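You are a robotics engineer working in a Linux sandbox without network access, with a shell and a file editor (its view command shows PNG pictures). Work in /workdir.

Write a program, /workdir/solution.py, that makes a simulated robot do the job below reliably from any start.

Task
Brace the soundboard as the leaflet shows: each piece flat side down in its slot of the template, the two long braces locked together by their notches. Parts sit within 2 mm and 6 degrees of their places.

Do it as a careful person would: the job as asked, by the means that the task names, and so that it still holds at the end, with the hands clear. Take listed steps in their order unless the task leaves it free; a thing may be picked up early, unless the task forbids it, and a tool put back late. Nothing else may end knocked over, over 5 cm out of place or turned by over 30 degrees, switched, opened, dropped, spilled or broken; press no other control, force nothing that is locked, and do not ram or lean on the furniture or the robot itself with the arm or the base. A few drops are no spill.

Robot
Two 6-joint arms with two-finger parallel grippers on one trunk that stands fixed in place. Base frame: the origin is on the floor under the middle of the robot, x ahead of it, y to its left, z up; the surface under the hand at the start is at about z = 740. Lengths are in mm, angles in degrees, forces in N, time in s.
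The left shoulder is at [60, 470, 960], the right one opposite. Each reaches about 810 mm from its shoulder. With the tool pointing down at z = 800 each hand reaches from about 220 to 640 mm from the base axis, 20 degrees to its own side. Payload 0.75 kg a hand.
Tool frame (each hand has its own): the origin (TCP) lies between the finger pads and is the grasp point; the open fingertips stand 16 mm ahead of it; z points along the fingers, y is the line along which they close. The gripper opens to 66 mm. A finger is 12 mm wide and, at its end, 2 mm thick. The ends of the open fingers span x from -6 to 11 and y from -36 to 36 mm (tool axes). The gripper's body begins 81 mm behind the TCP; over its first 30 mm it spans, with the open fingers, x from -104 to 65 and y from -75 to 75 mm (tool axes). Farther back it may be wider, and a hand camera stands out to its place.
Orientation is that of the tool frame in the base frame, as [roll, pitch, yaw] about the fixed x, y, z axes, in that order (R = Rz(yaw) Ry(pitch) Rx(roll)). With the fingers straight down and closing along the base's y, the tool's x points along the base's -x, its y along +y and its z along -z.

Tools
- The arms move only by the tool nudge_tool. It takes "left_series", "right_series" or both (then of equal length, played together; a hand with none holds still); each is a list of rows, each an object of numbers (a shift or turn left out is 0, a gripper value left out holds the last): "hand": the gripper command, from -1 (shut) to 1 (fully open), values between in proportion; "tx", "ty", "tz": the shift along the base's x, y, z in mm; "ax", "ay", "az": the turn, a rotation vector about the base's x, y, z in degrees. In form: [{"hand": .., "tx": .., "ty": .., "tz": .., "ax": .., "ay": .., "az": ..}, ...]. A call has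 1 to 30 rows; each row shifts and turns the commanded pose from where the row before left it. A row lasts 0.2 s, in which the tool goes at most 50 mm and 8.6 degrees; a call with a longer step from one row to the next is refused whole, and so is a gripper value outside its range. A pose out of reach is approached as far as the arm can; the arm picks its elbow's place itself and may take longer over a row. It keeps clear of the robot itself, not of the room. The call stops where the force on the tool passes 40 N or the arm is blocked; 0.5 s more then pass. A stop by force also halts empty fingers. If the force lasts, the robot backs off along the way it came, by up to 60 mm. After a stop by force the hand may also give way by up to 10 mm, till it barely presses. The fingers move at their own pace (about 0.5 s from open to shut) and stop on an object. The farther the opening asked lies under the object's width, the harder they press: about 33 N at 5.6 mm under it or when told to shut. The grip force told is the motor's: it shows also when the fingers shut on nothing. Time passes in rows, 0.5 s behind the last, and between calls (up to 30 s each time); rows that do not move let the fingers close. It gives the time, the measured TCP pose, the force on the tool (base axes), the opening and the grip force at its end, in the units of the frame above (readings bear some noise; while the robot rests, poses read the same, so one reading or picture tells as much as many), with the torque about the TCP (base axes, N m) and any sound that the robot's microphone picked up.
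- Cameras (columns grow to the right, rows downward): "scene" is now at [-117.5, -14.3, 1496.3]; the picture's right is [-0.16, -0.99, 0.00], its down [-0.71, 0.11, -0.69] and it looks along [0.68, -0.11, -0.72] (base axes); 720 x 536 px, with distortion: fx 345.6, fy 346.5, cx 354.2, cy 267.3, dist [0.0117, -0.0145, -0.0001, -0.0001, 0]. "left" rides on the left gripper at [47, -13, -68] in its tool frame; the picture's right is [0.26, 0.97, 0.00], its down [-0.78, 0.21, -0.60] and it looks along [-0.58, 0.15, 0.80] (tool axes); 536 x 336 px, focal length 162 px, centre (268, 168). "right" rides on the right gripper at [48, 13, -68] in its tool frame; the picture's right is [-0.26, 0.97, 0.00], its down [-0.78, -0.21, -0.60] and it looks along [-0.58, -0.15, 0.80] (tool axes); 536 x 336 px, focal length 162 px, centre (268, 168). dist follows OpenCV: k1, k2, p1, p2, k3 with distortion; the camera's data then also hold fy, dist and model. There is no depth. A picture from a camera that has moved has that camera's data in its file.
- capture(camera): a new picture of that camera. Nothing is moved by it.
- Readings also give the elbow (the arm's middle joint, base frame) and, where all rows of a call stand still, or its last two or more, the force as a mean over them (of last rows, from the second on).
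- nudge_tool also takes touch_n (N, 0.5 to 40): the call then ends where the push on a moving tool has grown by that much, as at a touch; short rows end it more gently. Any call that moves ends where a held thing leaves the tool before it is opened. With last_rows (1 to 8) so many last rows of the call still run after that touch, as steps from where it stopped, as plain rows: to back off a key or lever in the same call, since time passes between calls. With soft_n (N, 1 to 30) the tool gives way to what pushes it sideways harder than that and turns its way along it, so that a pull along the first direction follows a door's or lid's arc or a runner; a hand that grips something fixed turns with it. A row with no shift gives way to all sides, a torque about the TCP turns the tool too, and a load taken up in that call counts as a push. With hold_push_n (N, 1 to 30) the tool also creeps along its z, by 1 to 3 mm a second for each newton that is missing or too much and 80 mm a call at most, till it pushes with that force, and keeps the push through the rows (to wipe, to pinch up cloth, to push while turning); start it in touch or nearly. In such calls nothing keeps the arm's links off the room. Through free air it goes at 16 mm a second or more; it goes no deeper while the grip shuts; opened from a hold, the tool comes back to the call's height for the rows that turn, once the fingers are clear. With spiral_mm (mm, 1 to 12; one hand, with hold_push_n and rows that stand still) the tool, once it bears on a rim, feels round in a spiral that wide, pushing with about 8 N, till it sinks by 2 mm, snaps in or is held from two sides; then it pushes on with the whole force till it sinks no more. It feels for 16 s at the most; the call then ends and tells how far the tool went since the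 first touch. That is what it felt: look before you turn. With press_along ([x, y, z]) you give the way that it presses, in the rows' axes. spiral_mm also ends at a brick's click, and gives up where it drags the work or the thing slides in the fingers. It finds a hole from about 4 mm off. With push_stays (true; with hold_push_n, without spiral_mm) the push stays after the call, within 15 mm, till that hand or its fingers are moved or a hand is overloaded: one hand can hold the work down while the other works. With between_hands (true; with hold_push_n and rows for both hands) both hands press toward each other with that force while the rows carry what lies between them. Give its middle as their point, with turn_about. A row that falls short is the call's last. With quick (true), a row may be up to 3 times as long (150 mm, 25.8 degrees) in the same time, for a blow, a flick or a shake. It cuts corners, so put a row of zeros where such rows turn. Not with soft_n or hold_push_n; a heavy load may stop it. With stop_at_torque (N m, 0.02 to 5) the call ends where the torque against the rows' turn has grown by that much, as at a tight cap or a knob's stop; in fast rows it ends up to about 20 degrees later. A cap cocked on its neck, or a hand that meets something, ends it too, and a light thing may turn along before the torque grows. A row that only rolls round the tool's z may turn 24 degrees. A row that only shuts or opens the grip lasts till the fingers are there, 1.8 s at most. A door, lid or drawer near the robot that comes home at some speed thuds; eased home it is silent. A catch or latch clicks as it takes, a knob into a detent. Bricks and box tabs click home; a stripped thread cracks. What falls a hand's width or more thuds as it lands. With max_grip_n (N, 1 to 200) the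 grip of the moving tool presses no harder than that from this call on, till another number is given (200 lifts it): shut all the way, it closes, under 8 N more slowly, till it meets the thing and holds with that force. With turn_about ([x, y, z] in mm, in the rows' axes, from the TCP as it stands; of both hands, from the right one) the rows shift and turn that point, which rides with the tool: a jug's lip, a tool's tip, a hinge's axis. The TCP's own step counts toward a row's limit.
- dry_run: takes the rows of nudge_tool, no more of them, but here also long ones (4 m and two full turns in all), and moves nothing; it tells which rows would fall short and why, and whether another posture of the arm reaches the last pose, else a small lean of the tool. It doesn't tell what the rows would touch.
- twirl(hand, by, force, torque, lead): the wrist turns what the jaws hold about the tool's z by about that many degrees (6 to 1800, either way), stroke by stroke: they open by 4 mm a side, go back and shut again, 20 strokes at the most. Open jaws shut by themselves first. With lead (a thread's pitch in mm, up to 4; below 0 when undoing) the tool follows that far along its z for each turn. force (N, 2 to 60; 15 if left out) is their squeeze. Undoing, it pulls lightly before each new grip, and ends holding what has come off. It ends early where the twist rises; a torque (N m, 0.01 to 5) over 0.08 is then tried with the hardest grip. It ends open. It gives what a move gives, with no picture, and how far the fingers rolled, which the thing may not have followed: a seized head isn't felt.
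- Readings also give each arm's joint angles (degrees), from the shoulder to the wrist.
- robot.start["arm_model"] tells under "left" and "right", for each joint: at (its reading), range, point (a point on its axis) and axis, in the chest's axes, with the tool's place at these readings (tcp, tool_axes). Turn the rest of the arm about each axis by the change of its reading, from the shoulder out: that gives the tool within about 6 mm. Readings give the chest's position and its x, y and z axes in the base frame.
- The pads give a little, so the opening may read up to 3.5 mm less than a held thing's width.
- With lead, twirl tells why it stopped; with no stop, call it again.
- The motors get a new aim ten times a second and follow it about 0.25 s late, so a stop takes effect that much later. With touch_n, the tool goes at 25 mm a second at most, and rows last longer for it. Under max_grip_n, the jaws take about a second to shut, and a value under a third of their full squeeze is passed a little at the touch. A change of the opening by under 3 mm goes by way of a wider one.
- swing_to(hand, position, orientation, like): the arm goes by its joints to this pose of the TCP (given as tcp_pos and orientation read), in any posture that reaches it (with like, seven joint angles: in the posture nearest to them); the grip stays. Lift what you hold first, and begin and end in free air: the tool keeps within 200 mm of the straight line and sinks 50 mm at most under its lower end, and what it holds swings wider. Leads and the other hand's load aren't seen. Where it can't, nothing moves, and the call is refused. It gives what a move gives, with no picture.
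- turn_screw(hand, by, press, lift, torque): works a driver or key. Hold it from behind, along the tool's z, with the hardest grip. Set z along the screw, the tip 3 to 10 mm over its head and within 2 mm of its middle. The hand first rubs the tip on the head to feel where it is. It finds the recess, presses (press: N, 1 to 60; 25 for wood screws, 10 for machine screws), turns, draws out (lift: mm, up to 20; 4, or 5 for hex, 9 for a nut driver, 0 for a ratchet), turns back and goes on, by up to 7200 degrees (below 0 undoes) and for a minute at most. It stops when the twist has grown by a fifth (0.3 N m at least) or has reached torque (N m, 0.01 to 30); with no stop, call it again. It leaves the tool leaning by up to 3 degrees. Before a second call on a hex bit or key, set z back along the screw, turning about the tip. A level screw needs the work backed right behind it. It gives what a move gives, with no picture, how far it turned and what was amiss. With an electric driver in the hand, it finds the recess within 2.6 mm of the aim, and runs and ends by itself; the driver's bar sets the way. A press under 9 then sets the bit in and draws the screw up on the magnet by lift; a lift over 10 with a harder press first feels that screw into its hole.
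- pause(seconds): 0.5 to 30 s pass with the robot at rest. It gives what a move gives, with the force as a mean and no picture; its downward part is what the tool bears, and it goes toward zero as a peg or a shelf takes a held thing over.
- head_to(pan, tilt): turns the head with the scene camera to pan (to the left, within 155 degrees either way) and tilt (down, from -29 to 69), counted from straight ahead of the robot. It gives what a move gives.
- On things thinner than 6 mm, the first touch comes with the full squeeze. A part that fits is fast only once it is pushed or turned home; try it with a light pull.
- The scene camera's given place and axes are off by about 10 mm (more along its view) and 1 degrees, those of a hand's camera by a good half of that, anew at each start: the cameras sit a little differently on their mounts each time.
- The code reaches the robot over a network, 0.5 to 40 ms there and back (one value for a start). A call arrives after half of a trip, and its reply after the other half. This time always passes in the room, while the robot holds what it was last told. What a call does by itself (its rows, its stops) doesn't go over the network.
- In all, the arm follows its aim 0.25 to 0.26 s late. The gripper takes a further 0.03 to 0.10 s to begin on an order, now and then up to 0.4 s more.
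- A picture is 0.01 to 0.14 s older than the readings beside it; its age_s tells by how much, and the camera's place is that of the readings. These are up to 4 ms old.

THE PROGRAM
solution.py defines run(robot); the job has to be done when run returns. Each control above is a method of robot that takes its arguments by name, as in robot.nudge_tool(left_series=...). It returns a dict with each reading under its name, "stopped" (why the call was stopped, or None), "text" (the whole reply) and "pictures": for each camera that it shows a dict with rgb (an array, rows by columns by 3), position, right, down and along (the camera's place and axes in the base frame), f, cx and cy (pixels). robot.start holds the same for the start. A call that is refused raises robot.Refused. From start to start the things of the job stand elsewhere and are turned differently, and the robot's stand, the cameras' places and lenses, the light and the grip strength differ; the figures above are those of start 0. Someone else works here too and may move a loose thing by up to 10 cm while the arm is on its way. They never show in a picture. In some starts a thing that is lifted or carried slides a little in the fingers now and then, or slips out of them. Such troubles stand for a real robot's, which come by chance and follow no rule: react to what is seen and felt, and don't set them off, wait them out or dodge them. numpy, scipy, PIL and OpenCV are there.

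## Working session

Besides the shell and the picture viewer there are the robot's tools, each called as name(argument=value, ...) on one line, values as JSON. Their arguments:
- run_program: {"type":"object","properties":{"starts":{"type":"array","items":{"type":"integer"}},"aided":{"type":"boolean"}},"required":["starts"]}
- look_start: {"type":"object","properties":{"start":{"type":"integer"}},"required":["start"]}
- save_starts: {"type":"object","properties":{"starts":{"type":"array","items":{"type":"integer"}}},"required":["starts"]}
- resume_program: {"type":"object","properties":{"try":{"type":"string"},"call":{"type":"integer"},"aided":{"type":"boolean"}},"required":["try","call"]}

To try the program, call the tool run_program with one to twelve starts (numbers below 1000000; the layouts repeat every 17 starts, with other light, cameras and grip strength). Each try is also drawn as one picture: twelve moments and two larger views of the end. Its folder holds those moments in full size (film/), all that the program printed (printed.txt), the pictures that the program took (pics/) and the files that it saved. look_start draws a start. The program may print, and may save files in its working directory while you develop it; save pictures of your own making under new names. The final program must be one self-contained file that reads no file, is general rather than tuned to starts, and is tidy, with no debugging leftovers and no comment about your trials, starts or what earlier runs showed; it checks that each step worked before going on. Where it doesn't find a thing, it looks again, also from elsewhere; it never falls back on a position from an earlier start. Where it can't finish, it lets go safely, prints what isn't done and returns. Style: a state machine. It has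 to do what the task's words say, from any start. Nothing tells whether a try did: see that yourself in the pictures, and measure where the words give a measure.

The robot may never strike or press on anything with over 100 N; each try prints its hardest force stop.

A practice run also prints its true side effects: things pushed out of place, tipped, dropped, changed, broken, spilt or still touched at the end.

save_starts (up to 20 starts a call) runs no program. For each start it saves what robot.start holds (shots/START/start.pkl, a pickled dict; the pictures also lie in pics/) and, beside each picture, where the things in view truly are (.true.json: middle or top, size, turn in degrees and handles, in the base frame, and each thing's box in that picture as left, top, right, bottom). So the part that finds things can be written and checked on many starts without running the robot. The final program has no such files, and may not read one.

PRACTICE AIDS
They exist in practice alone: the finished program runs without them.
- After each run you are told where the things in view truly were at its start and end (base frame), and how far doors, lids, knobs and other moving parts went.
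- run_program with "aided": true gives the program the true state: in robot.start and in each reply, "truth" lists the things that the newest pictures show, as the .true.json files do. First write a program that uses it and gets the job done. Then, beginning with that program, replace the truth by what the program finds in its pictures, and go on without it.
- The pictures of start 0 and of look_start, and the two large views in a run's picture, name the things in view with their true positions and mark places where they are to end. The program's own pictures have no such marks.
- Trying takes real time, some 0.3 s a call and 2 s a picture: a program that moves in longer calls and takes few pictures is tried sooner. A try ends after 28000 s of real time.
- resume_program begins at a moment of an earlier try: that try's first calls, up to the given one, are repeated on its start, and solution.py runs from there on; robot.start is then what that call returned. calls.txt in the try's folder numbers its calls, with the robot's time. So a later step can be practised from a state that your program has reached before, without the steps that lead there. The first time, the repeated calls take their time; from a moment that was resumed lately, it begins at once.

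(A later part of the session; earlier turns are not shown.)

View /workdir/tmp/slips.png

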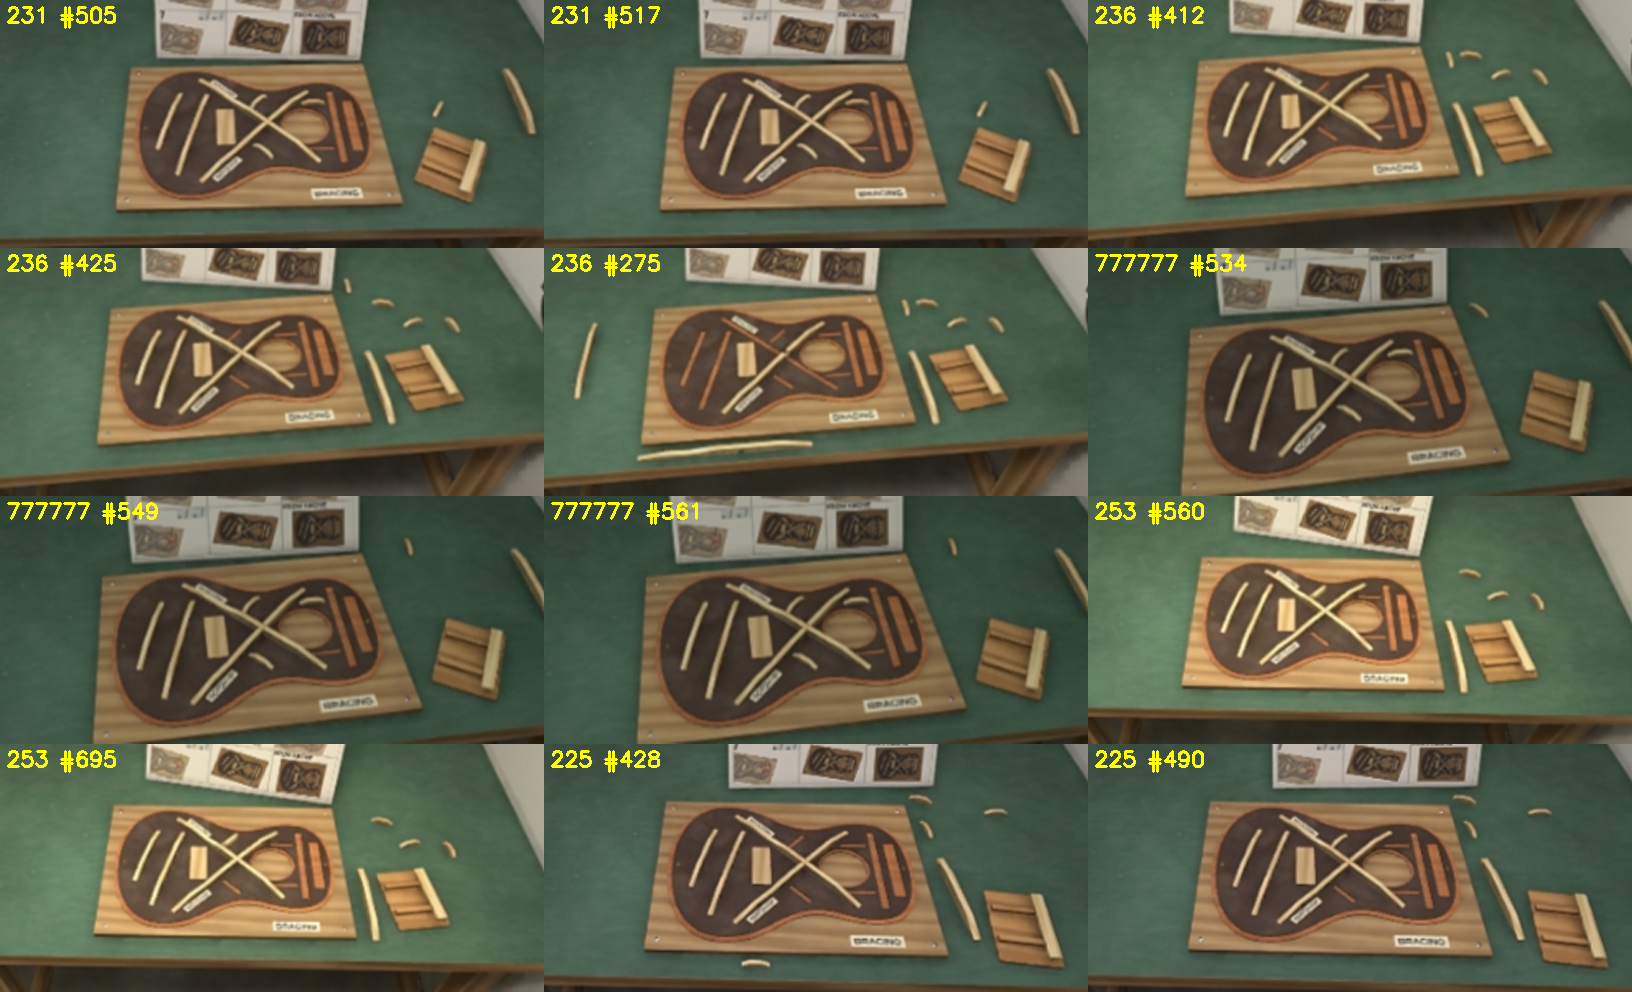

